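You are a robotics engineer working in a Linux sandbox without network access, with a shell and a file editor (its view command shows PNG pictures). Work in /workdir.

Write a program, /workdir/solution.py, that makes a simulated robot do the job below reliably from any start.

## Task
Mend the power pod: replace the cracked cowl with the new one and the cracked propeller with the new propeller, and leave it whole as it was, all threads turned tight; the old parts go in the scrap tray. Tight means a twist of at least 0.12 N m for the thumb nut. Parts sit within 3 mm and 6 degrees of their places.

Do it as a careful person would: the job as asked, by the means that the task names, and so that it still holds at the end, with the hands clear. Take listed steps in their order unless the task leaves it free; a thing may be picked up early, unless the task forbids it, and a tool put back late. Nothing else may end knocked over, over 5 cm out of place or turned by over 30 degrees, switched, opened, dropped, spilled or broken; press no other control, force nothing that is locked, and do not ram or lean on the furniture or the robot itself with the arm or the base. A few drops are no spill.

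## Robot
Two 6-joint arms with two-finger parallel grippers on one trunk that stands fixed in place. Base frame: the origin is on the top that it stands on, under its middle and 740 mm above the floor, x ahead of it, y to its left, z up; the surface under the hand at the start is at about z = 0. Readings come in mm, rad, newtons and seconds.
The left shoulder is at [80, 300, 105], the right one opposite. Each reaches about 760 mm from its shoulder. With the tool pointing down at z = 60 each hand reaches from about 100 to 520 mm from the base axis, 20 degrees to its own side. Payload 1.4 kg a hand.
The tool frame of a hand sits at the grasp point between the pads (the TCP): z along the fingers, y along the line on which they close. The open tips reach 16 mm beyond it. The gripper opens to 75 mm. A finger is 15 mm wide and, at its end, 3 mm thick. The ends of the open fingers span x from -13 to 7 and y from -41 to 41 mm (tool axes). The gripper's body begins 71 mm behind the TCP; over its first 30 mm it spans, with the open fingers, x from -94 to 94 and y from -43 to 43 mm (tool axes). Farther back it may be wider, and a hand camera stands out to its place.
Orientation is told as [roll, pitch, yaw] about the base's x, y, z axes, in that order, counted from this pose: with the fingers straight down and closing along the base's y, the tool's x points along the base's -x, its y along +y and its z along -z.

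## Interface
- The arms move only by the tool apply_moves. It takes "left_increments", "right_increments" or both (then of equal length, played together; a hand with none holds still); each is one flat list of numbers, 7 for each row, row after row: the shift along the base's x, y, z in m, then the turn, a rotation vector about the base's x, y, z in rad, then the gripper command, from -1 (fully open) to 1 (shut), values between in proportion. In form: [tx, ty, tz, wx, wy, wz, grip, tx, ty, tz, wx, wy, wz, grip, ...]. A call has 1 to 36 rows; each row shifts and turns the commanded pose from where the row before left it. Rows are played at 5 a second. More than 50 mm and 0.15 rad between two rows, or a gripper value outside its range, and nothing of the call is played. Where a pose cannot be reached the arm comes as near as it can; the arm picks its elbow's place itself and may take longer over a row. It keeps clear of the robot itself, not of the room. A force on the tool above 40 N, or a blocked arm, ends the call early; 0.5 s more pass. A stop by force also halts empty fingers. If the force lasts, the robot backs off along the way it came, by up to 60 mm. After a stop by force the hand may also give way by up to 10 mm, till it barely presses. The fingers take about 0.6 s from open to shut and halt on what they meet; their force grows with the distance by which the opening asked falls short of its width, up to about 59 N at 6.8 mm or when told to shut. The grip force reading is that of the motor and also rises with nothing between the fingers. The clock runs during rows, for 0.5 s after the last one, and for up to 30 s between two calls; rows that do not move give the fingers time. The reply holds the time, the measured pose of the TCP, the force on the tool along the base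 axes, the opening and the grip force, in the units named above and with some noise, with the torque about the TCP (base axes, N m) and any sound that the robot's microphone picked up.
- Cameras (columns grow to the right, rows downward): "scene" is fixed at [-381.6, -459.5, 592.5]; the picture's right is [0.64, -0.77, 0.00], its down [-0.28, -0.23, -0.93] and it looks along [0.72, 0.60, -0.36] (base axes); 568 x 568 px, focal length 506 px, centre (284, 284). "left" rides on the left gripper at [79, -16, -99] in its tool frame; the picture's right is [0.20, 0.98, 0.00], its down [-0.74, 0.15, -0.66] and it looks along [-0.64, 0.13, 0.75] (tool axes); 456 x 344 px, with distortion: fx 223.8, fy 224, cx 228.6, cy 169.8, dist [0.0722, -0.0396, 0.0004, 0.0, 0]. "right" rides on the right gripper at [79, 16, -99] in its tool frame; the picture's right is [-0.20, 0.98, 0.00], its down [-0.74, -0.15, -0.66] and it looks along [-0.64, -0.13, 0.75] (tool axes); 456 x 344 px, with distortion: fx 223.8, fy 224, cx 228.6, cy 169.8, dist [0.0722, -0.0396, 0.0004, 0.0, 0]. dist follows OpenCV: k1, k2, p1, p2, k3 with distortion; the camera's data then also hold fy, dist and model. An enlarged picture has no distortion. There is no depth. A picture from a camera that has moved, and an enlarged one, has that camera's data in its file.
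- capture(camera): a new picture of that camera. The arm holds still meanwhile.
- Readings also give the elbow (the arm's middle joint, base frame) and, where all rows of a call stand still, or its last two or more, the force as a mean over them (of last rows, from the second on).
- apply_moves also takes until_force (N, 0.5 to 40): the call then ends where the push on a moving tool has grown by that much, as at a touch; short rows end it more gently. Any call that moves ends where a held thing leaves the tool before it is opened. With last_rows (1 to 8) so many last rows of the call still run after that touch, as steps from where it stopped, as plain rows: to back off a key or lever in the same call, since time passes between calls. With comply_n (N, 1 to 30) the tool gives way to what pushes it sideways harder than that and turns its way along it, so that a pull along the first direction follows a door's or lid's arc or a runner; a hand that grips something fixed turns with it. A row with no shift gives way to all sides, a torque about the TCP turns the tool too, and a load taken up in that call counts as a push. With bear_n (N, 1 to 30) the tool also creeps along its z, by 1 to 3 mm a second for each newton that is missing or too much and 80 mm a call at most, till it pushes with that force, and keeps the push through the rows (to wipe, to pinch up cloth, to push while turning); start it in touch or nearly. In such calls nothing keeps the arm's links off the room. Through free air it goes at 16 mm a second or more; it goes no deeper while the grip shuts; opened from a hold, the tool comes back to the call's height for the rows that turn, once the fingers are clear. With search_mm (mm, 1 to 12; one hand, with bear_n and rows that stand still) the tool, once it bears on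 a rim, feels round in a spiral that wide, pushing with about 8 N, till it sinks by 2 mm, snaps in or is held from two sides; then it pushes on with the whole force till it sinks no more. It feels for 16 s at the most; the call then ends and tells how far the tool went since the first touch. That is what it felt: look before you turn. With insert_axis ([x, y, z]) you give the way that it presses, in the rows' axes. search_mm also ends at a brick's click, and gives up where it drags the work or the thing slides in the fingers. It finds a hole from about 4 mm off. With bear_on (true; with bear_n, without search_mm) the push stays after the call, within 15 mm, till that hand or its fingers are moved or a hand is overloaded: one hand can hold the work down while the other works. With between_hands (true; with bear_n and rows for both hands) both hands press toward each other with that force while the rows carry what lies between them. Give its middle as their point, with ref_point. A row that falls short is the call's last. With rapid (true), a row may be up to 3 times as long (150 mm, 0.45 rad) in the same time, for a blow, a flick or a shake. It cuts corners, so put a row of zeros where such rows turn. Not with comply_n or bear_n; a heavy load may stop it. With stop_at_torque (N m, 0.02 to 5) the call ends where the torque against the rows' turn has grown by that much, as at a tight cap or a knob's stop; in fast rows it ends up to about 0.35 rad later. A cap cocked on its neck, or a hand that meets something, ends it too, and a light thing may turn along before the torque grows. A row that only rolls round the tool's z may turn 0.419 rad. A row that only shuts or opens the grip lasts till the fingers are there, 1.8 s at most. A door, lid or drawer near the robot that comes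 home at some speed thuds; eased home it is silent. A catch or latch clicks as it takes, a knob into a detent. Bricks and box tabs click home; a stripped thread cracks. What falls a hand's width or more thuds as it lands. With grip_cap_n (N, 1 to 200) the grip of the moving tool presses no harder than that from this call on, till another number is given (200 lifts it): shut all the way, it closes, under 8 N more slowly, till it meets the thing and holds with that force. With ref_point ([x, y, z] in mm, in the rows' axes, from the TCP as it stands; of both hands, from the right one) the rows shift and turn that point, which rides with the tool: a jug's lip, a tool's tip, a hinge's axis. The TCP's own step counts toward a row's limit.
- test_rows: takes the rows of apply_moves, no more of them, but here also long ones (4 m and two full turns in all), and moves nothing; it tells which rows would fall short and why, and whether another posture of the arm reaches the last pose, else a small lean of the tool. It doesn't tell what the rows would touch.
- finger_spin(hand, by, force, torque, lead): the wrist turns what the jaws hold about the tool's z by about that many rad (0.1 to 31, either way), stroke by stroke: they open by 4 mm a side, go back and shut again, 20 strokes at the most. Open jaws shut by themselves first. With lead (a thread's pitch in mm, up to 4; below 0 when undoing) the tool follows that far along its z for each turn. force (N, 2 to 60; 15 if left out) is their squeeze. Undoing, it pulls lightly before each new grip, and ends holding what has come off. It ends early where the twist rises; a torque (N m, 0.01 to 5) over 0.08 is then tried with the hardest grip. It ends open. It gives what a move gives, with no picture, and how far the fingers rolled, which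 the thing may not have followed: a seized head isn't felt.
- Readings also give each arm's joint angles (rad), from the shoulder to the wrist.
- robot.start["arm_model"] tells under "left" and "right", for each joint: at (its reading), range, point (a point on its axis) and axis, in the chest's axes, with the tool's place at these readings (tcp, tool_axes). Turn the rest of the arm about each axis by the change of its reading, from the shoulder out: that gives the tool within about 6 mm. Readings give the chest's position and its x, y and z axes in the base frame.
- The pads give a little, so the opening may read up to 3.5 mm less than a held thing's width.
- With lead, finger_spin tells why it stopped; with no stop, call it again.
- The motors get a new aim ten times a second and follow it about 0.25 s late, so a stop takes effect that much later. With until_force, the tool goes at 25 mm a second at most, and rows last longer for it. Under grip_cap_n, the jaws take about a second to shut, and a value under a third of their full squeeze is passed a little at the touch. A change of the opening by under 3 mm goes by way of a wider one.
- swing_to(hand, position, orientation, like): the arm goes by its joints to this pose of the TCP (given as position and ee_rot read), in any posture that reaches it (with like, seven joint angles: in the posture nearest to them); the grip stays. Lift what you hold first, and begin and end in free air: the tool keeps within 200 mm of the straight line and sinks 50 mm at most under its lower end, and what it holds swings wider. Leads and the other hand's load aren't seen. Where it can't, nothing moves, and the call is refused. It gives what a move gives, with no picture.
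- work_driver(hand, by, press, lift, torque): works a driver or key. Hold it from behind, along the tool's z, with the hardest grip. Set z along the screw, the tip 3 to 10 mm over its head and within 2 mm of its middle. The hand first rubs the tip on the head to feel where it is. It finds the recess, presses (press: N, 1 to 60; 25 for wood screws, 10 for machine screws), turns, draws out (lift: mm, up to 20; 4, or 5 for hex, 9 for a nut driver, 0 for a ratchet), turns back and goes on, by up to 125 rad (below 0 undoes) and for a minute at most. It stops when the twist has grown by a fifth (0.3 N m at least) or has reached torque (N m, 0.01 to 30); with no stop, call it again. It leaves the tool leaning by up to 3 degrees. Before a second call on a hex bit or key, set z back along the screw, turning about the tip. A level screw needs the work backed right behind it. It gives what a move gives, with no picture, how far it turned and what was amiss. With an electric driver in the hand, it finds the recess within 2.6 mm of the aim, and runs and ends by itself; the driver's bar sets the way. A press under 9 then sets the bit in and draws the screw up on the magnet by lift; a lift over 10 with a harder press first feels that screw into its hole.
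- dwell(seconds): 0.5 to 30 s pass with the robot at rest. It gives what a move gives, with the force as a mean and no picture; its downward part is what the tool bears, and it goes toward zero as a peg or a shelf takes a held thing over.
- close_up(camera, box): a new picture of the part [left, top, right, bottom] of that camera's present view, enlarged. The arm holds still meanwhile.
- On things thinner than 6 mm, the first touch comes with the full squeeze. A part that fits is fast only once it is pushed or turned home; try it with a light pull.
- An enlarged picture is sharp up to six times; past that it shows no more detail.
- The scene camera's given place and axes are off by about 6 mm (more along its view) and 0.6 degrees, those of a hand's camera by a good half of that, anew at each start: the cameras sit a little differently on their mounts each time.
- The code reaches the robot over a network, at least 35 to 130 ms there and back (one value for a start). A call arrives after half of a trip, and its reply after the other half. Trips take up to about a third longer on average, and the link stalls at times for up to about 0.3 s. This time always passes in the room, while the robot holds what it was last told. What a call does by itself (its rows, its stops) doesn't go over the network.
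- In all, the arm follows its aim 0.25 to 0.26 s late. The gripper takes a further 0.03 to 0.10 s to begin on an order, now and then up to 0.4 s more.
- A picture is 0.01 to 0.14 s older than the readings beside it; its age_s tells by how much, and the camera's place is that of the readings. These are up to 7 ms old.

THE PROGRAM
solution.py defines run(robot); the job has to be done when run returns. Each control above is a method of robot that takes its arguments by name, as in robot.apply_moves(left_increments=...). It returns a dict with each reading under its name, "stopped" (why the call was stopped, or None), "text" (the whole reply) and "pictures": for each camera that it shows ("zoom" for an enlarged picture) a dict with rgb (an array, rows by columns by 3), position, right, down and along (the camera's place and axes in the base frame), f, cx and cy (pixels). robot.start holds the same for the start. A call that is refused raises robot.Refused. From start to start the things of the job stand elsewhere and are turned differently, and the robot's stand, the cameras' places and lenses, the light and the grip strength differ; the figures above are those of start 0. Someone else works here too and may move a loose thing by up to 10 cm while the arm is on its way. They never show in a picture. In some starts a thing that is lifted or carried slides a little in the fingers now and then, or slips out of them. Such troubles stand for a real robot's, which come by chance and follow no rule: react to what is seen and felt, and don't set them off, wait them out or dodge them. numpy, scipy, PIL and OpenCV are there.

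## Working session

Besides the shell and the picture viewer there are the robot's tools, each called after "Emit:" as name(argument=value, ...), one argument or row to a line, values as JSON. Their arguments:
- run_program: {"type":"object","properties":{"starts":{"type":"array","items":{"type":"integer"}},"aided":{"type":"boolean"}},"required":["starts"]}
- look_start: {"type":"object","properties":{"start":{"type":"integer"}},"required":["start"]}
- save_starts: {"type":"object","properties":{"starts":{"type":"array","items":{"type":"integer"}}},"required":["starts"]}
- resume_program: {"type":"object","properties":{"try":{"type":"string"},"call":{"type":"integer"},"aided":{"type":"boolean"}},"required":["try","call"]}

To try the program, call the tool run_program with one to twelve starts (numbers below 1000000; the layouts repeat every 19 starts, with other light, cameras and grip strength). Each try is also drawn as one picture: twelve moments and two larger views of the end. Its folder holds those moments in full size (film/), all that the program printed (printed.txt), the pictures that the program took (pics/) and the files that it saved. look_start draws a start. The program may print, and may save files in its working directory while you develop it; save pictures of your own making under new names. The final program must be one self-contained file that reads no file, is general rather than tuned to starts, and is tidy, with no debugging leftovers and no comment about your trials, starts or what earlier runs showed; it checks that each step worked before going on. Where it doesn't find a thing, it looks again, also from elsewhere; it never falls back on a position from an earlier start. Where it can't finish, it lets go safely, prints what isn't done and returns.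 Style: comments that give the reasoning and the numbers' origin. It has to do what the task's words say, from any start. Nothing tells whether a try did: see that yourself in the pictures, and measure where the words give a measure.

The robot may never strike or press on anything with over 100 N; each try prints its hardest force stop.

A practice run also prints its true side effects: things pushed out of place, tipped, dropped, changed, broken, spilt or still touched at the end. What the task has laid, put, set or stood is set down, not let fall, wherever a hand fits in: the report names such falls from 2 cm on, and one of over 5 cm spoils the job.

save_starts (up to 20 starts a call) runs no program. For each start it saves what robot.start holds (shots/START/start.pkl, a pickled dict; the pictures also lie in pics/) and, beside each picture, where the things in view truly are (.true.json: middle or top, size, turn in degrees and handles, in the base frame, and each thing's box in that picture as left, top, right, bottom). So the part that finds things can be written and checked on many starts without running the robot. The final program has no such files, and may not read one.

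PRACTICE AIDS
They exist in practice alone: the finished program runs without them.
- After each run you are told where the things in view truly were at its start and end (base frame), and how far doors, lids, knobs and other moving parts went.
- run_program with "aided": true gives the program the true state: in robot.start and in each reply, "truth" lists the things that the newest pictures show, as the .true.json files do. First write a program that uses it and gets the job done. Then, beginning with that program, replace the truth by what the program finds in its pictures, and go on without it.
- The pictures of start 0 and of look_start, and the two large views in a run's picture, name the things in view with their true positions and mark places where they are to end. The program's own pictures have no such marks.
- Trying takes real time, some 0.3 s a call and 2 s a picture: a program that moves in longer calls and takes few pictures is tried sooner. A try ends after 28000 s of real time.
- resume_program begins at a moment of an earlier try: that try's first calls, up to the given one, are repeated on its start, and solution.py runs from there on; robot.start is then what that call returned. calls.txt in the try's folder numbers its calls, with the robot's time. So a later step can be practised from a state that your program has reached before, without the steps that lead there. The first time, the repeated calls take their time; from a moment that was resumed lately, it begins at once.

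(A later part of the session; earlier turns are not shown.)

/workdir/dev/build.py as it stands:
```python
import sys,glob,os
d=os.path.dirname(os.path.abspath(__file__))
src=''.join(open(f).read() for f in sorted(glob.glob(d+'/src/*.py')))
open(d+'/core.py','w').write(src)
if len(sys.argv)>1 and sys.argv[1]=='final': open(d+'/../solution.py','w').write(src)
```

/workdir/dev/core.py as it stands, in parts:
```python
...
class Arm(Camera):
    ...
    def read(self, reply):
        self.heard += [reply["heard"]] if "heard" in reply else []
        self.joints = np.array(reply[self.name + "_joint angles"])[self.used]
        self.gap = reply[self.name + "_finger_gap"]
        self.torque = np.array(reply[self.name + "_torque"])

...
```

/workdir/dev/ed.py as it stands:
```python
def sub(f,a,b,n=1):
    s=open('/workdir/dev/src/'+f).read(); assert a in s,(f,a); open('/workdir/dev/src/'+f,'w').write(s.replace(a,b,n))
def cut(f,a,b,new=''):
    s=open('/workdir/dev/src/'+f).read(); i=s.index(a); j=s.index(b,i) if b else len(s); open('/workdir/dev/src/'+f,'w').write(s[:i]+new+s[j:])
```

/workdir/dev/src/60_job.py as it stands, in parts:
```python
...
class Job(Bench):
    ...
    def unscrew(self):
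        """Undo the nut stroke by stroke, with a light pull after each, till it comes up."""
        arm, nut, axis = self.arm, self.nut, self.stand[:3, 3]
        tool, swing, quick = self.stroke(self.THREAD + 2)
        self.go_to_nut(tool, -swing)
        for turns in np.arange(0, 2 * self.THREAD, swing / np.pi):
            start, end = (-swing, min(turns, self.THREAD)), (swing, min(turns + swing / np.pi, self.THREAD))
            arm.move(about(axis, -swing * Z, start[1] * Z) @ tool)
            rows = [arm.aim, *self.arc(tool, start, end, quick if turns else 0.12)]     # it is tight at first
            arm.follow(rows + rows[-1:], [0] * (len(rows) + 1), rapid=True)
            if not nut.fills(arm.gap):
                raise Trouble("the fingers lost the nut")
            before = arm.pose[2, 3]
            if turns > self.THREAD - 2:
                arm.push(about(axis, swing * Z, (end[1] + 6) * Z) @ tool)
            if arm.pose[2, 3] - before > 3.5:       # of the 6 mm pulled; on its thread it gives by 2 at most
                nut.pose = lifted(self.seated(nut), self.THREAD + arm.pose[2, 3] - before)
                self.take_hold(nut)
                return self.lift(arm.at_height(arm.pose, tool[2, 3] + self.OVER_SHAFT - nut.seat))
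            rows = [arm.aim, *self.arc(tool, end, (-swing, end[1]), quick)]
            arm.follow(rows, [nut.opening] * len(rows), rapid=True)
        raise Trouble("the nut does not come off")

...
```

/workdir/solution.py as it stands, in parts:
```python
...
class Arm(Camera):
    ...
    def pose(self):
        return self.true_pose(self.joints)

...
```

```bash
cd /workdir; cat > /tmp/pull.py <<'E'
import glob,re
for d in sorted(glob.glob('/workdir/runs/03[3-9]_*')):
    try: L=open(d+'/log.txt').read().splitlines()
    except: continue
    prev=None; out=[]
    for l in L:
        if ' mv ' not in l: continue
        name=l.split(' mv ')[1].split()[0]
        z=float(re.findall(r'\[([^\]]*)\]',l)[1].split()[2])
        if name.endswith('unscrew/push'): out.append((round(z-prev,1),round(z,1)))
        prev=z
    print(d.split('/')[-1],out)
E
python3 /tmp/pull.py; grep -n "unscrew" runs/039_start0/log.txt | tail -22 | cut -c1-200
```

```text
033_start10 [(-0.1, 138.3), (0.0, 137.2), (3.2, 142.3), (3.5, 143.1), (3.5, 142.7), (3.0, 142.2), (3.0, 141.3), (4.0, 142.7)]
033_start12 [(-0.5, 137.2), (-0.1, 138.3), (4.2, 144.0)]
033_start13 [(-0.1, 136.8), (0.0, 137.8), (2.6, 140.3), (3.3, 142.1), (2.7, 142.1), (3.3, 142.4), (4.6, 143.6)]
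033_start14 [(0.2, 137.4), (0.0, 140.0), (3.3, 141.5), (3.8, 142.4)]
033_start15 [(0.8, 136.9), (0.1, 137.5), (3.6, 142.5)]
033_start201 [(-0.2, 136.4), (0.3, 137.5), (5.4, 144.0)]
033_start202 [(-0.6, 136.9), (0.4, 138.7), (4.3, 142.5)]
033_start203 [(-0.2, 136.6), (0.7, 137.9), (5.9, 143.6)]
033_start204 [(0.0, 137.5), (0.5, 138.1), (2.8, 141.2), (5.4, 143.1)]
033_start205 [(0.5, 137.1), (0.1, 138.1), (5.4, 144.0)]
033_start206 [(-0.1, 137.1), (0.1, 138.2), (5.6, 144.1)]
033_start6 [(-0.1, 138.0), (0.2, 138.2), (3.5, 141.6)]
034_start1003 [(0.2, 136.0), (0.9, 138.2), (2.5, 141.0), (5.8, 143.3)]
034_start1011 [(0.4, 137.4), (0.0, 138.6), (4.5, 142.7)]
034_start15 [(0.0, 137.5), (0.0, 137.6), (5.3, 143.0)]
034_start201 [(-0.2, 137.0), (0.2, 138.8), (3.5, 141.2)]
034_start2022 [(0.0, 138.1), (0.5, 137.2), (5.3, 143.6)]
034_start3037 [(0.0, 137.0), (-0.3, 137.4), (5.0, 143.7)]
034_start4040 [(-0.4, 137.1), (-0.5, 136.8), (3.2, 142.2), (4.1, 141.2)]
034_start5058 [(0.5, 139.0), (-0.3, 137.8), (4.7, 141.7)]
034_start6 [(0.2, 138.1), (-0.1, 137.6), (3.1, 142.5), (4.3, 142.9)]
034_start60007 [(0.5, 137.5), (-0.6, 138.3), (5.3, 142.8)]
034_start70111 [(0.3, 137.6), (-0.1, 137.5), (3.1, 141.2), (4.8, 142.8)]
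034_start812345 [(0.7, 137.7), (0.2, 137.8), (0.1, 137.8), (0.1, 138.2), (4.2, 144.1)]
036_start1011 [(0.5, 137.6), (0.5, 138.5), (4.5, 143.1)]
036_start15 [(0.1, 136.8), (0.1, 136.8), (4.0, 143.1)]
036_start306 [(0.1, 136.2), (0.2, 136.9), (4.2, 142.1)]
036_start310 [(0.9, 138.1), (0.0, 137.9), (3.5, 142.6)]
037_start0 [(-0.4, 137.4), (0.1, 136.8), (0.6, 137.9), (-0.7, 138.2), (6.1, 144.7), (4.8, 143.1)]
037_start1 [(-0.1, 138.1), (0.5, 138.5), (3.8, 143.3)]
037_start11 [(0.1, 137.2), (0.9, 137.8), (3.8, 142.6)]
037_start2 [(0.0, 137.5), (0.4, 137.7), (2.4, 140.6), (3.9, 141.2)]
037_start3 [(0.5, 137.4), (0.0, 138.1), (3.7, 142.4)]
037_start5 [(-0.2, 136.7), (-0.3, 136.2), (3.9, 142.6)]
037_start7 [(0.1, 137.2), (0.1, 137.4), (4.6, 143.1)]
037_start8 [(0.0, 138.0), (-0.1, 137.8), (3.5, 142.9)]
038_start0 [(-0.7, 136.4), (0.0, 137.7), (0.1, 138.2), (0.2, 138.9), (5.2, 144.1)]
038_start1 [(0.0, 137.4), (0.4, 138.1), (4.7, 144.1)]
038_start11 [(0.3, 137.1), (-0.4, 136.5), (4.0, 142.1)]
038_start15 [(-0.3, 137.1), (-0.1, 137.3), (4.0, 141.1)]
038_start17 [(0.4, 135.5), (0.2, 136.6), (3.7, 142.0)]
038_start4 [(0.5, 138.4), (0.2, 137.3), (5.2, 142.8)]
038_start5 [(0.0, 137.6), (-0.7, 137.8), (5.3, 143.2)]
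038_start9 [(0.3, 137.9), (0.2, 137.6), (0.2, 138.3), (0.8, 139.1), (4.8, 143.3)]
039_start0 [(-0.3, 136.2), (-0.2, 138.2), (-0.4, 138.6), (0.2, 138.4), (4.1, 143.7)]
039_start11 [(-0.6, 136.9), (0.3, 137.8), (5.5, 144.1)]
039_start16 [(0.5, 137.1), (0.2, 138.3), (3.5, 142.1), (5.3, 142.9)]
039_start17 [(0.0, 137.3), (0.3, 136.7), (6.0, 144.4)]
039_start18 [(0.8, 138.4), (0.0, 137.9), (4.9, 143.7)]
039_start2 [(0.0, 135.8), (0.5, 137.2), (4.1, 142.6)]
039_start3 [(0.4, 136.6), (0.5, 138.1), (3.3, 141.4), (3.1, 142.0), (6.0, 144.2)]
039_start7 [(0.5, 137.7), (-0.4, 137.5), (3.5, 142.8)]
95:[83 165s]     mv unscrew 14 [364.1 301.4 137.1] [ -0.7 -15.4  64.8] F [-2.   0.1 -0.4] Tz -0.01 gap 19.8 58.9  
96:[84 168s]     mv unscrew 13 [364.9 308.6 137.3] [ -0.2 -15.9 -62.8] F [-6.3 -1.4 -4.6] Tz 0.1 gap 37.0 0.2  
97:[85 169s]     mv unscrew/move/push 2 [364.6 306.9 135.8] [ -0.3 -15.8 -63.1] F [-4.   0.6 -1.7] Tz 0.02 gap 37.0 0.0  
98:[86 173s]     mv unscrew 14 [364.6 302.  136.5] [ -0.5 -15.8  64.6] F [-4.8 -1.1  0.4] Tz 0.01 gap 19.1 58.6  
99:[87 174s]     mv unscrew/push 3 [363.8 301.1 136.2] [  0.2 -15.4  64.4] F [-0.7  0.2 -2.7] Tz -0.02 gap 19.1 58.9  
100:[88 178s]     mv unscrew 13 [363.6 305.1 136.6] [  0.  -16.2 -63.2] F [-3.5  0.2 -1.8] Tz 0.08 gap 37.2 0.0  
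101:[89 178s]     mv unscrew/move/push 2 [364.5 309.  137.9] [  0.2 -16.2 -63. ] F [-2.  -0.5 -1.4] Tz 0.01 gap 37.2 0.2  
102:[90 182s]     mv unscrew 14 [363.9 301.  138.4] [ -0.6 -15.   64.6] F [-1.8  0.3  1. ] Tz -0.01 gap 19.6 58.9  
103:[91 183s]     mv unscrew/push 3 [364.1 300.9 138.2] [ -0.4 -14.9  64.8] F [-3.7  1.7 -1.2] Tz -0.05 gap 19.6 58.7  
104:[92 187s]     mv unscrew 13 [365.5 309.2 137.8] [  0.2 -15.8 -63.2] F [-1.9 -1.1 -2.4] Tz 0.02 gap 37.3 0.0  
105:[93 188s]     mv unscrew/move/push 2 [365.5 307.7 138.3] [  0.1 -15.9 -63.3] F [-0.5 -0.8 -0.6] Tz -0.01 gap 37.3 0.1  
106:[94 191s]     mv unscrew 14 [364.2 301.  139. ] [ -0.8 -15.8  65. ] F [ 1.4 -0.1  1.6] Tz -0.05 gap 19.9 58.9  
107:[95 192s]     mv unscrew/push 3 [363.9 301.  138.6] [ -0.  -15.5  64.9] F [-1.7  0.5 -1.5] Tz -0.04 gap 19.8 58.7  
108:[96 196s]     mv unscrew 13 [363.5 307.1 139. ] [  0.  -15.9 -62.8] F [ 3.5 -0.3  1.7] Tz 0.09 gap 36.9 0.0  
109:[97 197s]     mv unscrew/move/push 2 [364.1 306.9 137.9] [ -0.3 -15.9 -63.1] F [-1.1 -0.3 -1.2] Tz 0.02 gap 36.9 0.1  
110:[98 200s]     mv unscrew 14 [364.  301.1 138.2] [ -0.4 -15.7  64.4] F [-2.7  1.   0.3] Tz -0.02 gap 20.4 59.5  
111:[99 202s]     mv unscrew/push 3 [364.5 301.1 138.4] [  0.1 -15.5  64.3] F [-2.7 -0.1 -1.9] Tz -0.03 gap 20.4 59.0  
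112:[100 205s]     mv unscrew 13 [364.8 307.3 139.7] [ -0.1 -15.9 -63.2] F [-0.3 -0.1 -0.8] Tz 0.06 gap 37.4 0.0  
113:[101 206s]     mv unscrew/move/push 2 [365.3 307.6 139.7] [  0.1 -15.9 -63.2] F [ 0. -1.  1.] Tz -0.02 gap 37.4 0.1  
114:[102 209s]     mv unscrew 14 [364.6 302.7 139.6] [ -0.6 -15.9  64.7] F [-1.6  0.4  0. ] Tz -0.01 gap 20.4 59.6  
115:[103 211s]     mv unscrew/push 3 [364.1 302.  143.7] [ -0.5 -15.8  64.7] F [-0.5  0.4  0.3] Tz 0.02 gap 20.4 59.2  
116:[104 212s]     mv unscrew/lift/push 3 [364.  301.4 150. ] [ -2.6 -16.8  65. ] F [-5.2  1.  -4.2] Tz -0.07 gap 20.4 59.7  
```

```bash
cd /workdir/dev; python3 - <<'E'
from ed import *
sub('src/60_job.py',"            if arm.pose[2, 3] - before > 3.5:       # of the 6 mm pulled; on its thread it gives by 2 at most\n",
"            # Of the 6 mm pulled, the joints' friction may keep back half; a nut on its thread gives by 1 mm.\n            if arm.pose[2, 3] - before > 2.5:\n")
E
python3 build.py final; cd ..; grep -n -A2 "Of the 6 mm" solution.py; python3 -c "import ast;ast.parse(open('solution.py').read())"; awk 'length>120' solution.py | wc -l; cp solution.py dev/final_040.py
```

```text
0
Traceback (most recent call last):
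  File "<stdin>", line 2, in <module>
  File "/workdir/dev/ed.py", line 2, in sub
    s=open('/workdir/dev/src/'+f).read(); assert a in s,(f,a); open('/workdir/dev/src/'+f,'w').write(s.replace(a,b,n))
      ~~~~^^^^^^^^^^^^^^^^^^^^^^^
FileNotFoundError: [Errno 2] No such file or directory: '/workdir/dev/src/src/60_job.py'
```

```bash
cd /workdir/dev; python3 - <<'E'
from ed import *
sub('60_job.py',"            if arm.pose[2, 3] - before > 3.5:       # of the 6 mm pulled; on its thread it gives by 2 at most\n",
"            # Of the 6 mm pulled, the joints' friction may keep back half; a nut on its thread gives by 1 mm.\n            if arm.pose[2, 3] - before > 2.5:\n")
E
python3 build.py final; cd ..; grep -n -A2 "Of the 6 mm" solution.py; python3 -c "import ast;ast.parse(open('solution.py').read())"; awk 'length>120' solution.py | wc -l; cp solution.py dev/final_040.py
```

```text
1657:            # Of the 6 mm pulled, the joints' friction may keep back half; a nut on its thread gives by 1 mm.
1658-            if arm.pose[2, 3] - before > 2.5:
1659-                nut.pose = lifted(self.seated(nut), self.THREAD + arm.pose[2, 3] - before)
0
```

Emit:
run_program(
  starts=[401,402,403,404,405,406,407,408,409,410,411,412],
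  aided=false,
)

```text
start 401: the program ran to its end; ended at 599 s after 329 calls; force stops 0; side effects: none; picture: runs/040_start401/film.png
truly, at the start (base frame, mm): new cowl middle [313.0, 605.0, 26.0], turned -71.0 degrees; spinner backplate middle [367.0, 305.0, 95.0], turned -90.0 degrees; new propeller middle [430.0, 502.0, 20.0], turned -90.0 degrees; spinner cone middle [367.0, 305.0, 124.0], turned -90.0 degrees; cracked cowl middle [367.0, 305.0, 62.0], turned -90.0 degrees; cracked propeller middle [367.0, 305.0, 103.0], turned -90.0 degrees; scrap top [373.0, 104.0, 4.0], turned -97.0 degrees; red plug middle [434.0, -275.0, 6.0], turned -90.0 degrees; orange plug middle [430.0, -330.0, 6.0], turned -90.0 degrees; red plug middle [434.0, -215.0, 6.0], turned -90.0 degrees; red lead middle [313.0, -245.0, 3.0]; black plug middle [434.0, -160.0, 6.0], turned -90.0 degrees; black lead middle [313.0, -130.0, 3.0]; scrap tray middle [373.0, 104.0, 15.0], turned -97.0 degrees; black plug middle [434.0, -100.0, 6.0], turned -90.0 degrees; propeller rest middle [430.0, 502.0, 12.0], turned -90.0 degrees
truly, at the end (base frame, mm): new cowl middle [367.0, 304.0, 62.0], turned -81.0 degrees; spinner backplate middle [367.0, 305.0, 95.0], turned -91.0 degrees; new propeller middle [367.0, 305.0, 103.0], turned -90.0 degrees; thick washer middle [367.0, 305.0, 111.0], turned -91.0 degrees; thumb nut middle [367.0, 305.0, 119.0], turned -154.0 degrees; spinner cone middle [367.0, 305.0, 124.0], turned -89.0 degrees; cracked cowl middle [303.0, 97.0, 30.0], turned -131.0 degrees; cracked propeller middle [371.0, 140.0, 9.0], turned -7.0 degrees; scrap top [373.0, 104.0, 4.0], turned -97.0 degrees; red plug middle [434.0, -275.0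, 6.0], turned -90.0 degrees; orange plug middle [430.0, -330.0, 6.0], turned -90.0 degrees; red plug middle [434.0, -215.0, 6.0], turned -90.0 degrees; red lead middle [313.0, -245.0, 3.0]; black plug middle [434.0, -160.0, 6.0], turned -90.0 degrees; black lead middle [313.0, -130.0, 3.0]; black plug middle [434.0, -100.0, 6.0], turned -90.0 degrees
The pod is mended, and the cracked parts are in the scrap tray.

start 402: the program ran to its end; ended at 580 s after 335 calls; force stops 0; side effects: none; picture: runs/040_start402/film.png
truly, at the start (base frame, mm): new cowl middle [409.0, 413.0, 26.0], turned -55.0 degrees; spinner backplate middle [367.0, 305.0, 95.0], turned -90.0 degrees; new propeller middle [357.0, 554.0, 20.0], turned -128.0 degrees; spinner cone middle [367.0, 305.0, 124.0], turned -87.0 degrees; cracked cowl middle [367.0, 305.0, 62.0], turned -90.0 degrees; cracked propeller middle [367.0, 305.0, 103.0], turned -90.0 degrees; scrap top [402.0, 112.0, 4.0], turned -113.0 degrees; red plug middle [434.0, -275.0, 6.0], turned -90.0 degrees; orange plug middle [430.0, -330.0, 6.0], turned -90.0 degrees; red plug middle [434.0, -215.0, 6.0], turned -90.0 degrees; red lead middle [313.0, -245.0, 3.0]; black plug middle [434.0, -160.0, 6.0], turned -90.0 degrees; scrap tray middle [402.0, 112.0, 15.0], turned -113.0 degrees; black lead middle [313.0, -130.0, 3.0]; black plug middle [434.0, -100.0, 6.0], turned -90.0 degrees; wiring chart middle [699.0, -435.0, 173.0], turned -90.0 degrees
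truly, at the end (base frame, mm): new cowl middle [367.0, 305.0, 62.0], turned -73.0 degrees; spinner backplate middle [367.0, 305.0, 95.0], turned -91.0 degrees; new propeller middle [367.0, 305.0, 103.0], turned -90.0 degrees; thick washer middle [367.0, 305.0, 111.0], turned -90.0 degrees; thumb nut middle [367.0, 305.0, 119.0], turned -151.0 degrees; spinner cone middle [367.0, 305.0, 124.0], turned -90.0 degrees; cracked cowl middle [330.0, 121.0, 30.0], turned -125.0 degrees; cracked propeller middle [411.0, 147.0, 9.0], turned 157.0 degrees; scrap top [402.0, 112.0, 4.0], turned -113.0 degrees; red plug middle [434.0, -275.0, 6.0], turned -90.0 degrees; orange plug middle [430.0, -330.0, 6.0], turned -90.0 degrees; red plug middle [434.0, -215.0, 6.0], turned -90.0 degrees; red lead middle [313.0, -245.0, 3.0]; black plug middle [434.0, -160.0, 6.0], turned -90.0 degrees; black lead middle [313.0, -130.0, 3.0]; black plug middle [434.0, -100.0, 6.0], turned -90.0 degrees
The pod is mended, and the cracked parts are in the scrap tray.

start 403: the program ran to its end; ended at 570 s after 327 calls; force stops 0; side effects: none; picture: runs/040_start403/film.png
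truly, at the start (base frame, mm): new cowl middle [233.0, 479.0, 26.0], turned -133.0 degrees; spinner backplate middle [367.0, 305.0, 95.0], turned -90.0 degrees; new propeller middle [342.0, 523.0, 20.0], turned -109.0 degrees; spinner cone middle [367.0, 305.0, 124.0], turned -90.0 degrees; cracked cowl middle [367.0, 305.0, 62.0], turned -90.0 degrees; cracked propeller middle [367.0, 305.0, 103.0], turned -90.0 degrees; scrap top [458.0, 98.0, 4.0], turned -91.0 degrees; red plug middle [434.0, -275.0, 6.0], turned -90.0 degrees; orange plug middle [430.0, -330.0, 6.0], turned -90.0 degrees; red plug middle [434.0, -215.0, 6.0], turned -90.0 degrees; red lead middle [313.0, -245.0, 3.0]; black plug middle [434.0, -160.0, 6.0], turned -90.0 degrees; black lead middle [313.0, -130.0, 3.0]; black plug middle [434.0, -100.0, 6.0], turned -90.0 degrees; scrap tray middle [458.0, 98.0, 15.0], turned -91.0 degrees; leaflet middle [612.0, 419.0, 133.0], turned -92.0 degrees
truly, at the end (base frame, mm): new cowl middle [367.0, 305.0, 62.0], turned -178.0 degrees; spinner backplate middle [367.0, 305.0, 95.0], turned -91.0 degrees; new propeller middle [367.0, 305.0, 103.0], turned -90.0 degrees; thick washer middle [366.0, 305.0, 111.0], turned -91.0 degrees; thumb nut middle [367.0, 305.0, 119.0], turned -150.0 degrees; spinner cone middle [367.0, 305.0, 124.0], turned -89.0 degrees; cracked cowl middle [389.0, 79.0, 30.0], turned -125.0 degrees; cracked propeller middle [457.0, 132.0, 9.0], turned 179.0 degrees; scrap top [458.0, 98.0, 4.0], turned -91.0 degrees; red plug middle [434.0, -275.0, 6.0], turned -90.0 degrees; orange plug middle [430.0, -330.0, 6.0], turned -90.0 degrees; red plug middle [434.0, -215.0, 6.0], turned -90.0 degrees; red lead middle [313.0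, -245.0, 3.0]; black plug middle [434.0, -160.0, 6.0], turned -90.0 degrees; black lead middle [313.0, -130.0, 3.0]; black plug middle [434.0, -100.0, 6.0], turned -90.0 degrees
The pod is mended, and the cracked parts are in the scrap tray.

start 404: the program ran to its end; ended at 657 s after 371 calls; force stops 0; side effects: none; picture: runs/040_start404/film.png
truly, at the start (base frame, mm): new cowl middle [229.0, 68.0, 26.0], turned -41.0 degrees; spinner backplate middle [317.0, 55.0, 95.0], turned -90.0 degrees; new propeller middle [232.0, 280.0, 20.0], turned -73.0 degrees; spinner cone middle [317.0, 55.0, 124.0], turned -90.0 degrees; cracked cowl middle [317.0, 55.0, 62.0], turned -90.0 degrees; cracked propeller middle [317.0, 55.0, 103.0], turned -90.0 degrees; scrap top [261.0, -240.0, 4.0], turned -93.0 degrees; black plug middle [384.0, -350.0, 6.0], turned -90.0 degrees; leaflet middle [532.0, 209.0, 133.0], turned -99.0 degrees; black plug middle [384.0, -410.0, 6.0], turned -90.0 degrees; scrap tray middle [261.0, -240.0, 15.0], turned -93.0 degrees; propeller rest middle [232.0, 280.0, 12.0], turned -73.0 degrees; black lead middle [263.0, -380.0, 3.0]; red plug middle [384.0, -465.0, 6.0], turned -90.0 degrees; red plug middle [384.0, -525.0, 6.0], turned -90.0 degrees; red lead middle [263.0, -495.0, 3.0]
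truly, at the end (base frame, mm): new cowl middle [318.0, 55.0, 62.0], turned -10.0 degrees; spinner backplate middle [317.0, 56.0, 95.0], turned -114.0 degrees; new propeller middle [317.0, 54.0, 103.0], turned 90.0 degrees; thick washer middle [317.0, 55.0, 111.0], turned -167.0 degrees; thumb nut middle [317.0, 55.0, 119.0], turned -136.0 degrees; spinner cone middle [317.0, 55.0, 124.0], turned -87.0 degrees; cracked cowl middle [317.0, -265.0, 30.0], turned -136.0 degrees; cracked propeller middle [259.0, -209.0, 9.0], turned 177.0 degrees; scrap top [261.0, -240.0, 4.0], turned -93.0 degrees; black lead middle [263.0, -380.0, 3.0]; red lead middle [263.0, -495.0, 3.0]; propeller rest middle [230.0, 280.0, 12.0], turned -73.0 degrees; black plug middle [384.0, -410.0, 6.0], turned -90.0 degrees; black plug middle [384.0, -350.0, 6.0], turned -90.0 degrees; red plug middle [384.0, -465.0, 6.0], turned -90.0 degrees; scrap tray middle [261.0, -240.0, 15.0], turned -93.0 degrees
The pod is mended, and the cracked parts are in the scrap tray.

start 405: the program ran to its end; ended at 580 s after 345 calls; force stops 0; side effects: none; picture: runs/040_start405/film.png
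truly, at the start (base frame, mm): new cowl middle [378.0, 476.0, 26.0], turned 68.0 degrees; spinner backplate middle [367.0, 305.0, 95.0], turned -90.0 degrees; new propeller middle [248.0, 444.0, 20.0], turned -114.0 degrees; spinner cone middle [367.0, 305.0, 124.0], turned -90.0 degrees; cracked cowl middle [367.0, 305.0, 62.0], turned -90.0 degrees; cracked propeller middle [367.0, 305.0, 103.0], turned -90.0 degrees; red plug middle [434.0, -275.0, 6.0], turned -90.0 degrees; orange plug middle [430.0, -330.0, 6.0], turned -90.0 degrees; red plug middle [434.0, -215.0, 6.0], turned -90.0 degrees; red lead middle [313.0, -245.0, 3.0]; black plug middle [434.0, -160.0, 6.0], turned -90.0 degrees; leaflet middle [590.0, 379.0, 133.0], turned -91.0 degrees; scrap tray middle [296.0, 142.0, 15.0], turned -104.0 degrees; black lead middle [313.0, -130.0, 3.0]; black plug middle [434.0, -100.0, 6.0], turned -90.0 degrees; propeller rest middle [248.0, 444.0, 12.0], turned -114.0 degrees
truly, at the end (base frame, mm): new cowl middle [367.0, 306.0, 62.0], turned 39.0 degrees; spinner backplate middle [367.0, 305.0, 95.0], turned -111.0 degrees; new propeller middle [367.0, 305.0, 103.0], turned -91.0 degrees; thick washer middle [367.0, 305.0, 111.0], turned -130.0 degrees; thumb nut middle [367.0, 305.0, 119.0], turned -167.0 degrees; spinner cone middle [367.0, 305.0, 124.0], turned -77.0 degrees; cracked cowl middle [357.0, 144.0, 30.0], turned -118.0 degrees; cracked propeller middle [280.0, 107.0, 9.0], turned 167.0 degrees; scrap top [296.0, 142.0, 4.0], turned -104.0 degrees; red plug middle [434.0, -275.0, 6.0], turned -90.0 degrees; orange plug middle [430.0, -330.0, 6.0], turned -90.0 degrees; red plug middle [434.0, -215.0, 6.0], turned -90.0 degrees; red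 lead middle [313.0, -245.0, 3.0]; black plug middle [434.0, -160.0, 6.0], turned -90.0 degrees; propeller rest middle [248.0, 444.0, 12.0], turned -114.0 degrees; black lead middle [313.0, -130.0, 3.0]
The pod is mended, and the cracked parts are in the scrap tray.

start 406: the program ran to its end; ended at 628 s after 342 calls; force stops 0; side effects: none; picture: runs/040_start406/film.png
truly, at the start (base frame, mm): new cowl middle [429.0, 411.0, 26.0], turned -46.0 degrees; spinner backplate middle [367.0, 305.0, 95.0], turned -90.0 degrees; new propeller middle [213.0, 448.0, 20.0], turned -101.0 degrees; spinner cone middle [367.0, 305.0, 124.0], turned -90.0 degrees; cracked cowl middle [367.0, 305.0, 62.0], turned -90.0 degrees; cracked propeller middle [367.0, 305.0, 103.0], turned -90.0 degrees; scrap top [337.0, 127.0, 4.0], turned -115.0 degrees; red plug middle [434.0, -275.0, 6.0], turned -90.0 degrees; orange plug middle [430.0, -330.0, 6.0], turned -90.0 degrees; red plug middle [434.0, -215.0, 6.0], turned -90.0 degrees; red lead middle [313.0, -245.0, 3.0]; black plug middle [434.0, -160.0, 6.0], turned -90.0 degrees; scrap tray middle [337.0, 127.0, 15.0], turned -115.0 degrees; black lead middle [313.0, -130.0, 3.0]; black plug middle [434.0, -100.0, 6.0], turned -90.0 degrees; propeller rest middle [213.0, 448.0, 12.0], turned -101.0 degrees
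truly, at the end (base frame, mm): new cowl middle [367.0, 305.0, 62.0], turned -62.0 degrees; spinner backplate middle [367.0, 305.0, 95.0], turned 149.0 degrees; new propeller middle [367.0, 305.0, 103.0], turned -90.0 degrees; thick washer middle [367.0, 305.0, 111.0], turned 148.0 degrees; thumb nut middle [367.0, 305.0, 119.0], turned -166.0 degrees; spinner cone middle [367.0, 305.0, 124.0], turned -90.0 degrees; cracked cowl middle [325.0, 104.0, 30.0], turned -127.0 degrees; cracked propeller middle [350.0, 159.0, 9.0], turned -24.0 degrees; scrap top [337.0, 127.0, 4.0], turned -115.0 degrees; red plug middle [434.0, -275.0, 6.0], turned -90.0 degrees; orange plug middle [430.0, -330.0, 6.0], turned -90.0 degrees; red plug middle [434.0, -215.0, 6.0], turned -90.0 degrees; red lead middle [313.0, -245.0, 3.0]; black plug middle [434.0, -160.0, 6.0], turned -90.0 degrees; propeller rest middle [211.0, 448.0, 12.0], turned -101.0 degrees; black lead middle [313.0, -130.0, 3.0]
The pod is mended, and the cracked parts are in the scrap tray.

start 407: the program ran to its end; ended at 598 s after 333 calls; force stops 0; side effects: none; picture: runs/040_start407/film.png
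truly, at the start (base frame, mm): new cowl middle [369.0, 439.0, 26.0], turned 21.0 degrees; spinner backplate middle [367.0, 305.0, 95.0], turned -90.0 degrees; new propeller middle [211.0, 425.0, 20.0], turned -65.0 degrees; spinner cone middle [367.0, 305.0, 124.0], turned -90.0 degrees; cracked cowl middle [367.0, 305.0, 62.0], turned -90.0 degrees; cracked propeller middle [367.0, 305.0, 103.0], turned -90.0 degrees; scrap top [329.0, 125.0, 4.0], turned -87.0 degrees; red plug middle [434.0, -275.0, 6.0], turned -90.0 degrees; orange plug middle [430.0, -330.0, 6.0], turned -90.0 degrees; red plug middle [434.0, -215.0, 6.0], turned -90.0 degrees; red lead middle [313.0, -245.0, 3.0]; black plug middle [434.0, -160.0, 6.0], turned -90.0 degrees; scrap tray middle [329.0, 125.0, 15.0], turned -87.0 degrees; black lead middle [313.0, -130.0, 3.0]; black plug middle [434.0, -100.0, 6.0], turned -90.0 degrees; leaflet middle [628.0, 385.0, 133.0], turned -90.0 degrees
truly, at the end (base frame, mm): new cowl middle [367.0, 305.0, 62.0], turned -3.0 degrees; spinner backplate middle [367.0, 305.0, 95.0], turned -132.0 degrees; new propeller middle [367.0, 305.0, 103.0], turned -89.0 degrees; thick washer middle [367.0, 305.0, 111.0], turned -164.0 degrees; thumb nut middle [367.0, 305.0, 119.0], turned -156.0 degrees; spinner cone middle [367.0, 305.0, 124.0], turned -90.0 degrees; cracked cowl middle [319.0, 105.0, 30.0], turned -128.0 degrees; cracked propeller middle [320.0, 161.0, 9.0], turned -177.0 degrees; scrap top [329.0, 125.0, 4.0], turned -87.0 degrees; red plug middle [434.0, -275.0, 6.0], turned -90.0 degrees; orange plug middle [430.0, -330.0, 6.0], turned -90.0 degrees; red plug middle [434.0, -215.0, 6.0], turned -90.0 degrees; red lead middle [313.0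, -245.0, 3.0]; black plug middle [434.0, -160.0, 6.0], turned -90.0 degrees; propeller rest middle [208.0, 424.0, 12.0], turned -64.0 degrees; black lead middle [313.0, -130.0, 3.0]
The pod is mended, and the cracked parts are in the scrap tray.

start 408: the program ran to its end; ended at 661 s after 375 calls; force stops 0; side effects: none; picture: runs/040_start408/film.png
truly, at the start (base frame, mm): new cowl middle [377.0, 411.0, 26.0], turned -103.0 degrees; spinner backplate middle [367.0, 305.0, 95.0], turned -90.0 degrees; new propeller middle [214.0, 495.0, 20.0], turned -63.0 degrees; spinner cone middle [367.0, 305.0, 124.0], turned -90.0 degrees; cracked cowl middle [367.0, 305.0, 62.0], turned -90.0 degrees; cracked propeller middle [367.0, 305.0, 103.0], turned -90.0 degrees; scrap top [388.0, 106.0, 4.0], turned -87.0 degrees; red plug middle [434.0, -275.0, 6.0], turned -90.0 degrees; orange plug middle [430.0, -330.0, 6.0], turned -90.0 degrees; red plug middle [434.0, -215.0, 6.0], turned -90.0 degrees; red lead middle [313.0, -245.0, 3.0]; black plug middle [434.0, -160.0, 6.0], turned -90.0 degrees; black lead middle [313.0, -130.0, 3.0]; scrap tray middle [388.0, 106.0, 15.0], turned -87.0 degrees; black plug middle [434.0, -100.0, 6.0], turned -90.0 degrees; leaflet middle [631.0, 427.0, 133.0], turned -86.0 degrees
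truly, at the end (base frame, mm): new cowl middle [367.0, 305.0, 62.0], turned -121.0 degrees; spinner backplate middle [367.0, 305.0, 95.0], turned -90.0 degrees; new propeller middle [367.0, 305.0, 103.0], turned -90.0 degrees; thick washer middle [366.0, 305.0, 111.0], turned -90.0 degrees; thumb nut middle [367.0, 305.0, 119.0], turned -52.0 degrees; spinner cone middle [367.0, 305.0, 124.0], turned -90.0 degrees; cracked cowl middle [327.0, 84.0, 30.0], turned -130.0 degrees; cracked propeller middle [385.0, 142.0, 9.0], turned 3.0 degrees; scrap top [388.0, 104.0, 4.0], turned -87.0 degrees; red plug middle [434.0, -275.0, 6.0], turned -90.0 degrees; orange plug middle [430.0, -330.0, 6.0], turned -90.0 degrees; red plug middle [434.0, -215.0, 6.0], turned -90.0 degrees; red lead middle [313.0, -245.0, 3.0]; black plug middle [434.0, -160.0, 6.0], turned -90.0 degrees; propeller rest middle [214.0, 495.0, 12.0], turned -63.0 degrees; black lead middle [313.0, -130.0, 3.0]
The pod is mended, and the cracked parts are in the scrap tray.

start 409: the program ran to its end; ended at 603 s after 335 calls; force stops 0; side effects: none; picture: runs/040_start409/film.png
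truly, at the start (base frame, mm): new cowl middle [253.0, 505.0, 26.0], turned 21.0 degrees; spinner backplate middle [367.0, 305.0, 95.0], turned -90.0 degrees; new propeller middle [413.0, 542.0, 20.0], turned -68.0 degrees; spinner cone middle [367.0, 305.0, 124.0], turned -90.0 degrees; cracked cowl middle [367.0, 305.0, 62.0], turned -90.0 degrees; cracked propeller middle [367.0, 305.0, 103.0], turned -90.0 degrees; scrap top [367.0, 76.0, 4.0], turned -89.0 degrees; red plug middle [434.0, -275.0, 6.0], turned -90.0 degrees; orange plug middle [430.0, -330.0, 6.0], turned -90.0 degrees; red plug middle [434.0, -215.0, 6.0], turned -90.0 degrees; red lead middle [313.0, -245.0, 3.0]; black plug middle [434.0, -160.0, 6.0], turned -90.0 degrees; black lead middle [313.0, -130.0, 3.0]; black plug middle [434.0, -100.0, 6.0], turned -90.0 degrees; scrap tray middle [367.0, 76.0, 15.0], turned -89.0 degrees; propeller rest middle [413.0, 542.0, 12.0], turned -68.0 degrees
truly, at the end (base frame, mm): new cowl middle [367.0, 305.0, 62.0], turned -26.0 degrees; spinner backplate middle [367.0, 305.0, 95.0], turned -90.0 degrees; new propeller middle [367.0, 305.0, 103.0], turned -90.0 degrees; thick washer middle [367.0, 305.0, 111.0], turned -90.0 degrees; thumb nut middle [367.0, 305.0, 119.0], turned -151.0 degrees; spinner cone middle [367.0, 305.0, 124.0], turned -90.0 degrees; cracked cowl middle [297.0, 57.0, 30.0], turned -137.0 degrees; cracked propeller middle [362.0, 116.0, 9.0], turned 2.0 degrees; scrap top [367.0, 76.0, 4.0], turned -89.0 degrees; red plug middle [434.0, -275.0, 6.0], turned -90.0 degrees; orange plug middle [430.0, -330.0, 6.0], turned -90.0 degrees; red plug middle [434.0, -215.0, 6.0], turned -90.0 degrees; red lead middle [313.0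, -245.0, 3.0]; black plug middle [434.0, -160.0, 6.0], turned -90.0 degrees; black lead middle [313.0, -130.0, 3.0]; black plug middle [434.0, -100.0, 6.0], turned -90.0 degrees
The pod is mended, and the cracked parts are in the scrap tray.

start 410: the program ran to its end; ended at 668 s after 397 calls; force stops 0; side effects: none; picture: runs/040_start410/film.png
truly, at the start (base frame, mm): new cowl middle [421.0, 177.0, 26.0], turned 29.0 degrees; spinner backplate middle [317.0, 55.0, 95.0], turned -90.0 degrees; new propeller middle [169.0, 185.0, 20.0], turned -82.0 degrees; spinner cone middle [317.0, 55.0, 124.0], turned -90.0 degrees; cracked cowl middle [317.0, 55.0, 62.0], turned -90.0 degrees; cracked propeller middle [317.0, 55.0, 103.0], turned -90.0 degrees; scrap top [412.0, -228.0, 4.0], turned -87.0 degrees; black plug middle [384.0, -350.0, 6.0], turned -90.0 degrees; scrap tray middle [412.0, -228.0, 15.0], turned -87.0 degrees; black plug middle [384.0, -410.0, 6.0], turned -90.0 degrees; black lead middle [263.0, -380.0, 3.0]; red plug middle [384.0, -465.0, 6.0], turned -90.0 degrees; red plug middle [384.0, -525.0, 6.0], turned -90.0 degrees; leaflet middle [616.0, 135.0, 133.0], turned -90.0 degrees; red lead middle [263.0, -495.0, 3.0]; propeller rest middle [169.0, 185.0, 12.0], turned -82.0 degrees
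truly, at the end (base frame, mm): new cowl middle [317.0, 55.0, 62.0], turned 3.0 degrees; spinner backplate middle [317.0, 55.0, 95.0], turned -89.0 degrees; new propeller middle [317.0, 55.0, 103.0], turned -89.0 degrees; thick washer middle [317.0, 54.0, 111.0], turned -91.0 degrees; thumb nut middle [317.0, 55.0, 119.0], turned -156.0 degrees; spinner cone middle [317.0, 55.0, 124.0], turned -90.0 degrees; cracked cowl middle [340.0, -215.0, 30.0], turned -127.0 degrees; cracked propeller middle [413.0, -269.0, 9.0], turned -177.0 degrees; scrap top [412.0, -229.0, 4.0], turned -87.0 degrees; black lead middle [263.0, -380.0, 3.0]; red lead middle [263.0, -495.0, 3.0]; black plug middle [384.0, -410.0, 6.0], turned -90.0 degrees; black plug middle [384.0, -350.0, 6.0], turned -90.0 degrees; red plug middle [384.0, -465.0, 6.0], turned -90.0 degrees; red plug middle [384.0, -525.0, 6.0], turned -90.0 degrees; scrap tray middle [412.0, -229.0, 15.0], turned -87.0 degrees
The pod is mended, and the cracked parts are in the scrap tray.

start 411: the program ran to its end; ended at 613 s after 345 calls; force stops 0; side effects: none; picture: runs/040_start411/film.png
truly, at the start (base frame, mm): new cowl middle [380.0, 541.0, 26.0], turned -22.0 degrees; spinner backplate middle [367.0, 305.0, 95.0], turned -90.0 degrees; new propeller middle [210.0, 493.0, 20.0], turned -82.0 degrees; spinner cone middle [367.0, 305.0, 124.0], turned -90.0 degrees; cracked cowl middle [367.0, 305.0, 62.0], turned -90.0 degrees; cracked propeller middle [367.0, 305.0, 103.0], turned -90.0 degrees; scrap top [334.0, 134.0, 4.0], turned -78.0 degrees; red plug middle [434.0, -275.0, 6.0], turned -90.0 degrees; orange plug middle [430.0, -330.0, 6.0], turned -90.0 degrees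; red plug middle [434.0, -215.0, 6.0], turned -90.0 degrees; red lead middle [313.0, -245.0, 3.0]; black plug middle [434.0, -160.0, 6.0], turned -90.0 degrees; scrap tray middle [334.0, 134.0, 15.0], turned -78.0 degrees; black lead middle [313.0, -130.0, 3.0]; black plug middle [434.0, -100.0, 6.0], turned -90.0 degrees; leaflet middle [621.0, 396.0, 133.0], turned -98.0 degrees
truly, at the end (base frame, mm): new cowl middle [367.0, 305.0, 62.0], turned -57.0 degrees; spinner backplate middle [367.0, 306.0, 95.0], turned -112.0 degrees; new propeller middle [367.0, 305.0, 103.0], turned -90.0 degrees; thick washer middle [366.0, 305.0, 111.0], turned -129.0 degrees; thumb nut middle [367.0, 305.0, 119.0], turned -149.0 degrees; spinner cone middle [367.0, 305.0, 124.0], turned -91.0 degrees; cracked cowl middle [333.0, 114.0, 30.0], turned -124.0 degrees; cracked propeller middle [327.0, 169.0, 9.0], turned -168.0 degrees; scrap top [334.0, 134.0, 4.0], turned -78.0 degrees; red plug middle [434.0, -275.0, 6.0], turned -90.0 degrees; orange plug middle [430.0, -330.0, 6.0], turned -90.0 degrees; red plug middle [434.0, -215.0, 6.0], turned -90.0 degrees; red lead middle [313.0, -245.0, 3.0]; black plug middle [434.0, -160.0, 6.0], turned -90.0 degrees; propeller rest middle [210.0, 493.0, 12.0], turned -82.0 degrees; black lead middle [313.0, -130.0, 3.0]
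The pod is mended, and the cracked parts are in the scrap tray.

start 412: the program ran to its end; ended at 640 s after 374 calls; force stops 0; side effects: none; picture: runs/040_start412/film.png
truly, at the start (base frame, mm): new cowl middle [493.0, 418.0, 26.0], turned 83.0 degrees; spinner backplate middle [367.0, 305.0, 95.0], turned -90.0 degrees; new propeller middle [310.0, 446.0, 20.0], turned -121.0 degrees; spinner cone middle [367.0, 305.0, 124.0], turned -90.0 degrees; cracked cowl middle [367.0, 305.0, 62.0], turned -90.0 degrees; cracked propeller middle [367.0, 305.0, 103.0], turned -90.0 degrees; scrap top [398.0, 99.0, 4.0], turned -90.0 degrees; red plug middle [434.0, -275.0, 6.0], turned -90.0 degrees; orange plug middle [430.0, -330.0, 6.0], turned -90.0 degrees; red plug middle [434.0, -215.0, 6.0], turned -90.0 degrees; red lead middle [313.0, -245.0, 3.0]; black plug middle [434.0, -160.0, 6.0], turned -90.0 degrees; propeller rest middle [310.0, 446.0, 12.0], turned -121.0 degrees; black lead middle [313.0, -130.0, 3.0]; scrap tray middle [398.0, 99.0, 15.0], turned -90.0 degrees; black plug middle [434.0, -100.0, 6.0], turned -90.0 degrees
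truly, at the end (base frame, mm): new cowl middle [367.0, 304.0, 62.0], turned 69.0 degrees; spinner backplate middle [367.0, 305.0, 95.0], turned -102.0 degrees; new propeller middle [367.0, 305.0, 103.0], turned -90.0 degrees; thick washer middle [367.0, 305.0, 111.0], turned -91.0 degrees; thumb nut middle [367.0, 305.0, 119.0], turned -148.0 degrees; spinner cone middle [367.0, 305.0, 124.0], turned -90.0 degrees; cracked cowl middle [331.0, 78.0, 30.0], turned -131.0 degrees; cracked propeller middle [398.0, 132.0, 9.0], turned 180.0 degrees; scrap top [398.0, 99.0, 4.0], turned -90.0 degrees; red plug middle [434.0, -275.0, 6.0], turned -90.0 degrees; orange plug middle [430.0, -330.0, 6.0], turned -90.0 degrees; red plug middle [434.0, -215.0, 6.0], turned -90.0 degrees; red lead middle [313.0, -245.0, 3.0]; black plug middle [434.0, -160.0, 6.0], turned -90.0 degrees; propeller rest middle [309.0, 446.0, 12.0], turned -121.0 degrees; black lead middle [313.0, -130.0, 3.0]
The pod is mended, and the cracked parts are in the scrap tray.
```

```bash
cd /workdir; ls runs/040_start405 runs/040_start405/pics | head -30; ls runs/040_start405/pics | wc -l; tail -45 runs/040_start405/calls.txt | cut -c1-220
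```

```text
runs/040_start405:
calls.txt
film
film.png
pics
printed.txt
solution.py

runs/040_start405/pics:
000_left.json
000_left.png
000_right.json
000_right.png
000_scene.json
000_scene.png
001_scene.json
001_scene.png
002_zoom.json
002_zoom.png
005_zoom.json
005_zoom.png
006_zoom.json
006_zoom.png
008_zoom.json
008_zoom.png
010_zoom.json
010_zoom.png
013_zoom.json
013_zoom.png
015_zoom.json
138
301 543.5 s apply_moves
302 543.6 s test_rows
303 543.6 s test_rows
304 543.7 s test_rows
305 543.7 s test_rows
306 543.8 s test_rows
307 543.9 s test_rows
308 543.9 s test_rows
309 544.0 s test_rows
310 544.0 s test_rows
311 544.1 s test_rows
312 544.2 s test_rows
313 544.2 s test_rows
314 548.6 s apply_moves
315 548.6 s close_up
316 549.8 s test_rows
317 549.8 s test_rows
318 549.9 s test_rows
319 550.0 s test_rows
320 550.0 s test_rows
321 550.1 s test_rows
322 550.1 s test_rows
323 550.2 s test_rows
324 550.2 s test_rows
325 550.3 s test_rows
326 550.4 s test_rows
327 550.4 s test_rows
328 553.4 s apply_moves
329 553.4 s close_up
330 556.1 s apply_moves
331 557.3 s apply_moves
332 558.5 s apply_moves
333 559.9 s apply_moves
334 562.3 s apply_moves
335 566.6 s apply_moves
336 566.7 s close_up
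337 566.8 s close_up
338 569.5 s apply_moves
339 570.5 s apply_moves
340 571.8 s apply_moves
341 573.0 s apply_moves
342 573.9 s apply_moves
343 575.9 s apply_moves
344 576.9 s apply_moves
345 579.5 s apply_moves
```

```bash
cd /workdir; tail -110 runs/040_start408/calls.txt | cut -c1-200
```

```text
266 450.5 s apply_moves
267 451.9 s apply_moves
268 453.2 s apply_moves
269 454.4 s apply_moves
270 455.4 s apply_moves
271 457.1 s apply_moves
272 461.3 s apply_moves
273 461.4 s close_up
274 463.0 s apply_moves
275 464.4 s apply_moves
276 465.6 s apply_moves
277 466.5 s apply_moves
278 468.5 s apply_moves
279 472.7 s apply_moves
280 472.7 s close_up
281 472.8 s close_up
282 474.3 s apply_moves
283 475.3 s apply_moves
284 479.5 s apply_moves
285 480.6 s apply_moves
286 481.8 s apply_moves
287 482.7 s apply_moves
288 484.5 s apply_moves
289 486.2 s apply_moves
290 486.3 s close_up
291 488.0 s apply_moves
292 491.2 s apply_moves
293 492.1 s apply_moves
294 493.2 s apply_moves
295 498.4 s apply_moves
296 501.9 s apply_moves
297 502.9 s apply_moves
298 503.9 s apply_moves
299 507.0 s apply_moves
300 510.4 s apply_moves
301 511.3 s apply_moves
302 512.3 s apply_moves
303 517.4 s apply_moves
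304 520.8 s apply_moves
305 521.7 s apply_moves
306 522.7 s apply_moves
307 527.1 s apply_moves
308 530.5 s apply_moves
309 531.4 s apply_moves
310 532.4 s apply_moves
311 536.7 s apply_moves
312 540.1 s apply_moves
313 541.0 s apply_moves
314 542.0 s apply_moves
315 547.1 s apply_moves
316 550.6 s apply_moves
317 551.5 s apply_moves
318 552.5 s apply_moves
319 557.3 s apply_moves
320 560.6 s apply_moves
321 561.6 s apply_moves
322 562.5 s apply_moves
323 566.5 s apply_moves
324 570.0 s apply_moves
325 570.9 s apply_moves
326 571.9 s apply_moves
327 576.2 s apply_moves
328 579.6 s apply_moves
329 580.6 s apply_moves
330 581.5 s apply_moves
331 592.3 s apply_moves
332 595.6 s apply_moves
333 596.6 s apply_moves
334 597.5 s apply_moves
335 607.1 s apply_moves
336 608.0 s apply_moves
337 609.0 s apply_moves
338 609.9 s apply_moves
339 610.9 s apply_moves
340 611.9 s apply_moves
341 612.8 s apply_moves
342 613.8 s apply_moves
343 614.7 s apply_moves
344 615.7 s apply_moves
345 616.6 s apply_moves
346 617.6 s apply_moves
347 618.5 s apply_moves
348 621.5 s apply_moves
349 622.4 s apply_moves
350 623.4 s apply_moves
351 624.3 s apply_moves
352 625.3 s apply_moves
353 626.2 s apply_moves
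354 627.2 s apply_moves
355 628.1 s apply_moves
356 629.1 s apply_moves
357 631.2 s apply_moves
358 632.8 s apply_moves
359 636.6 s apply_moves
360 636.7 s close_up
361 639.6 s apply_moves
362 640.8 s apply_moves
363 642.2 s apply_moves
364 644.6 s apply_moves
365 648.4 s apply_moves
366 648.4 s close_up
367 648.6 s close_up
368 651.3 s apply_moves
369 652.3 s apply_moves
370 653.6 s apply_moves
371 654.8 s apply_moves
372 655.7 s apply_moves
373 657.7 s apply_moves
374 658.6 s apply_moves
375 660.8 s apply_moves
```

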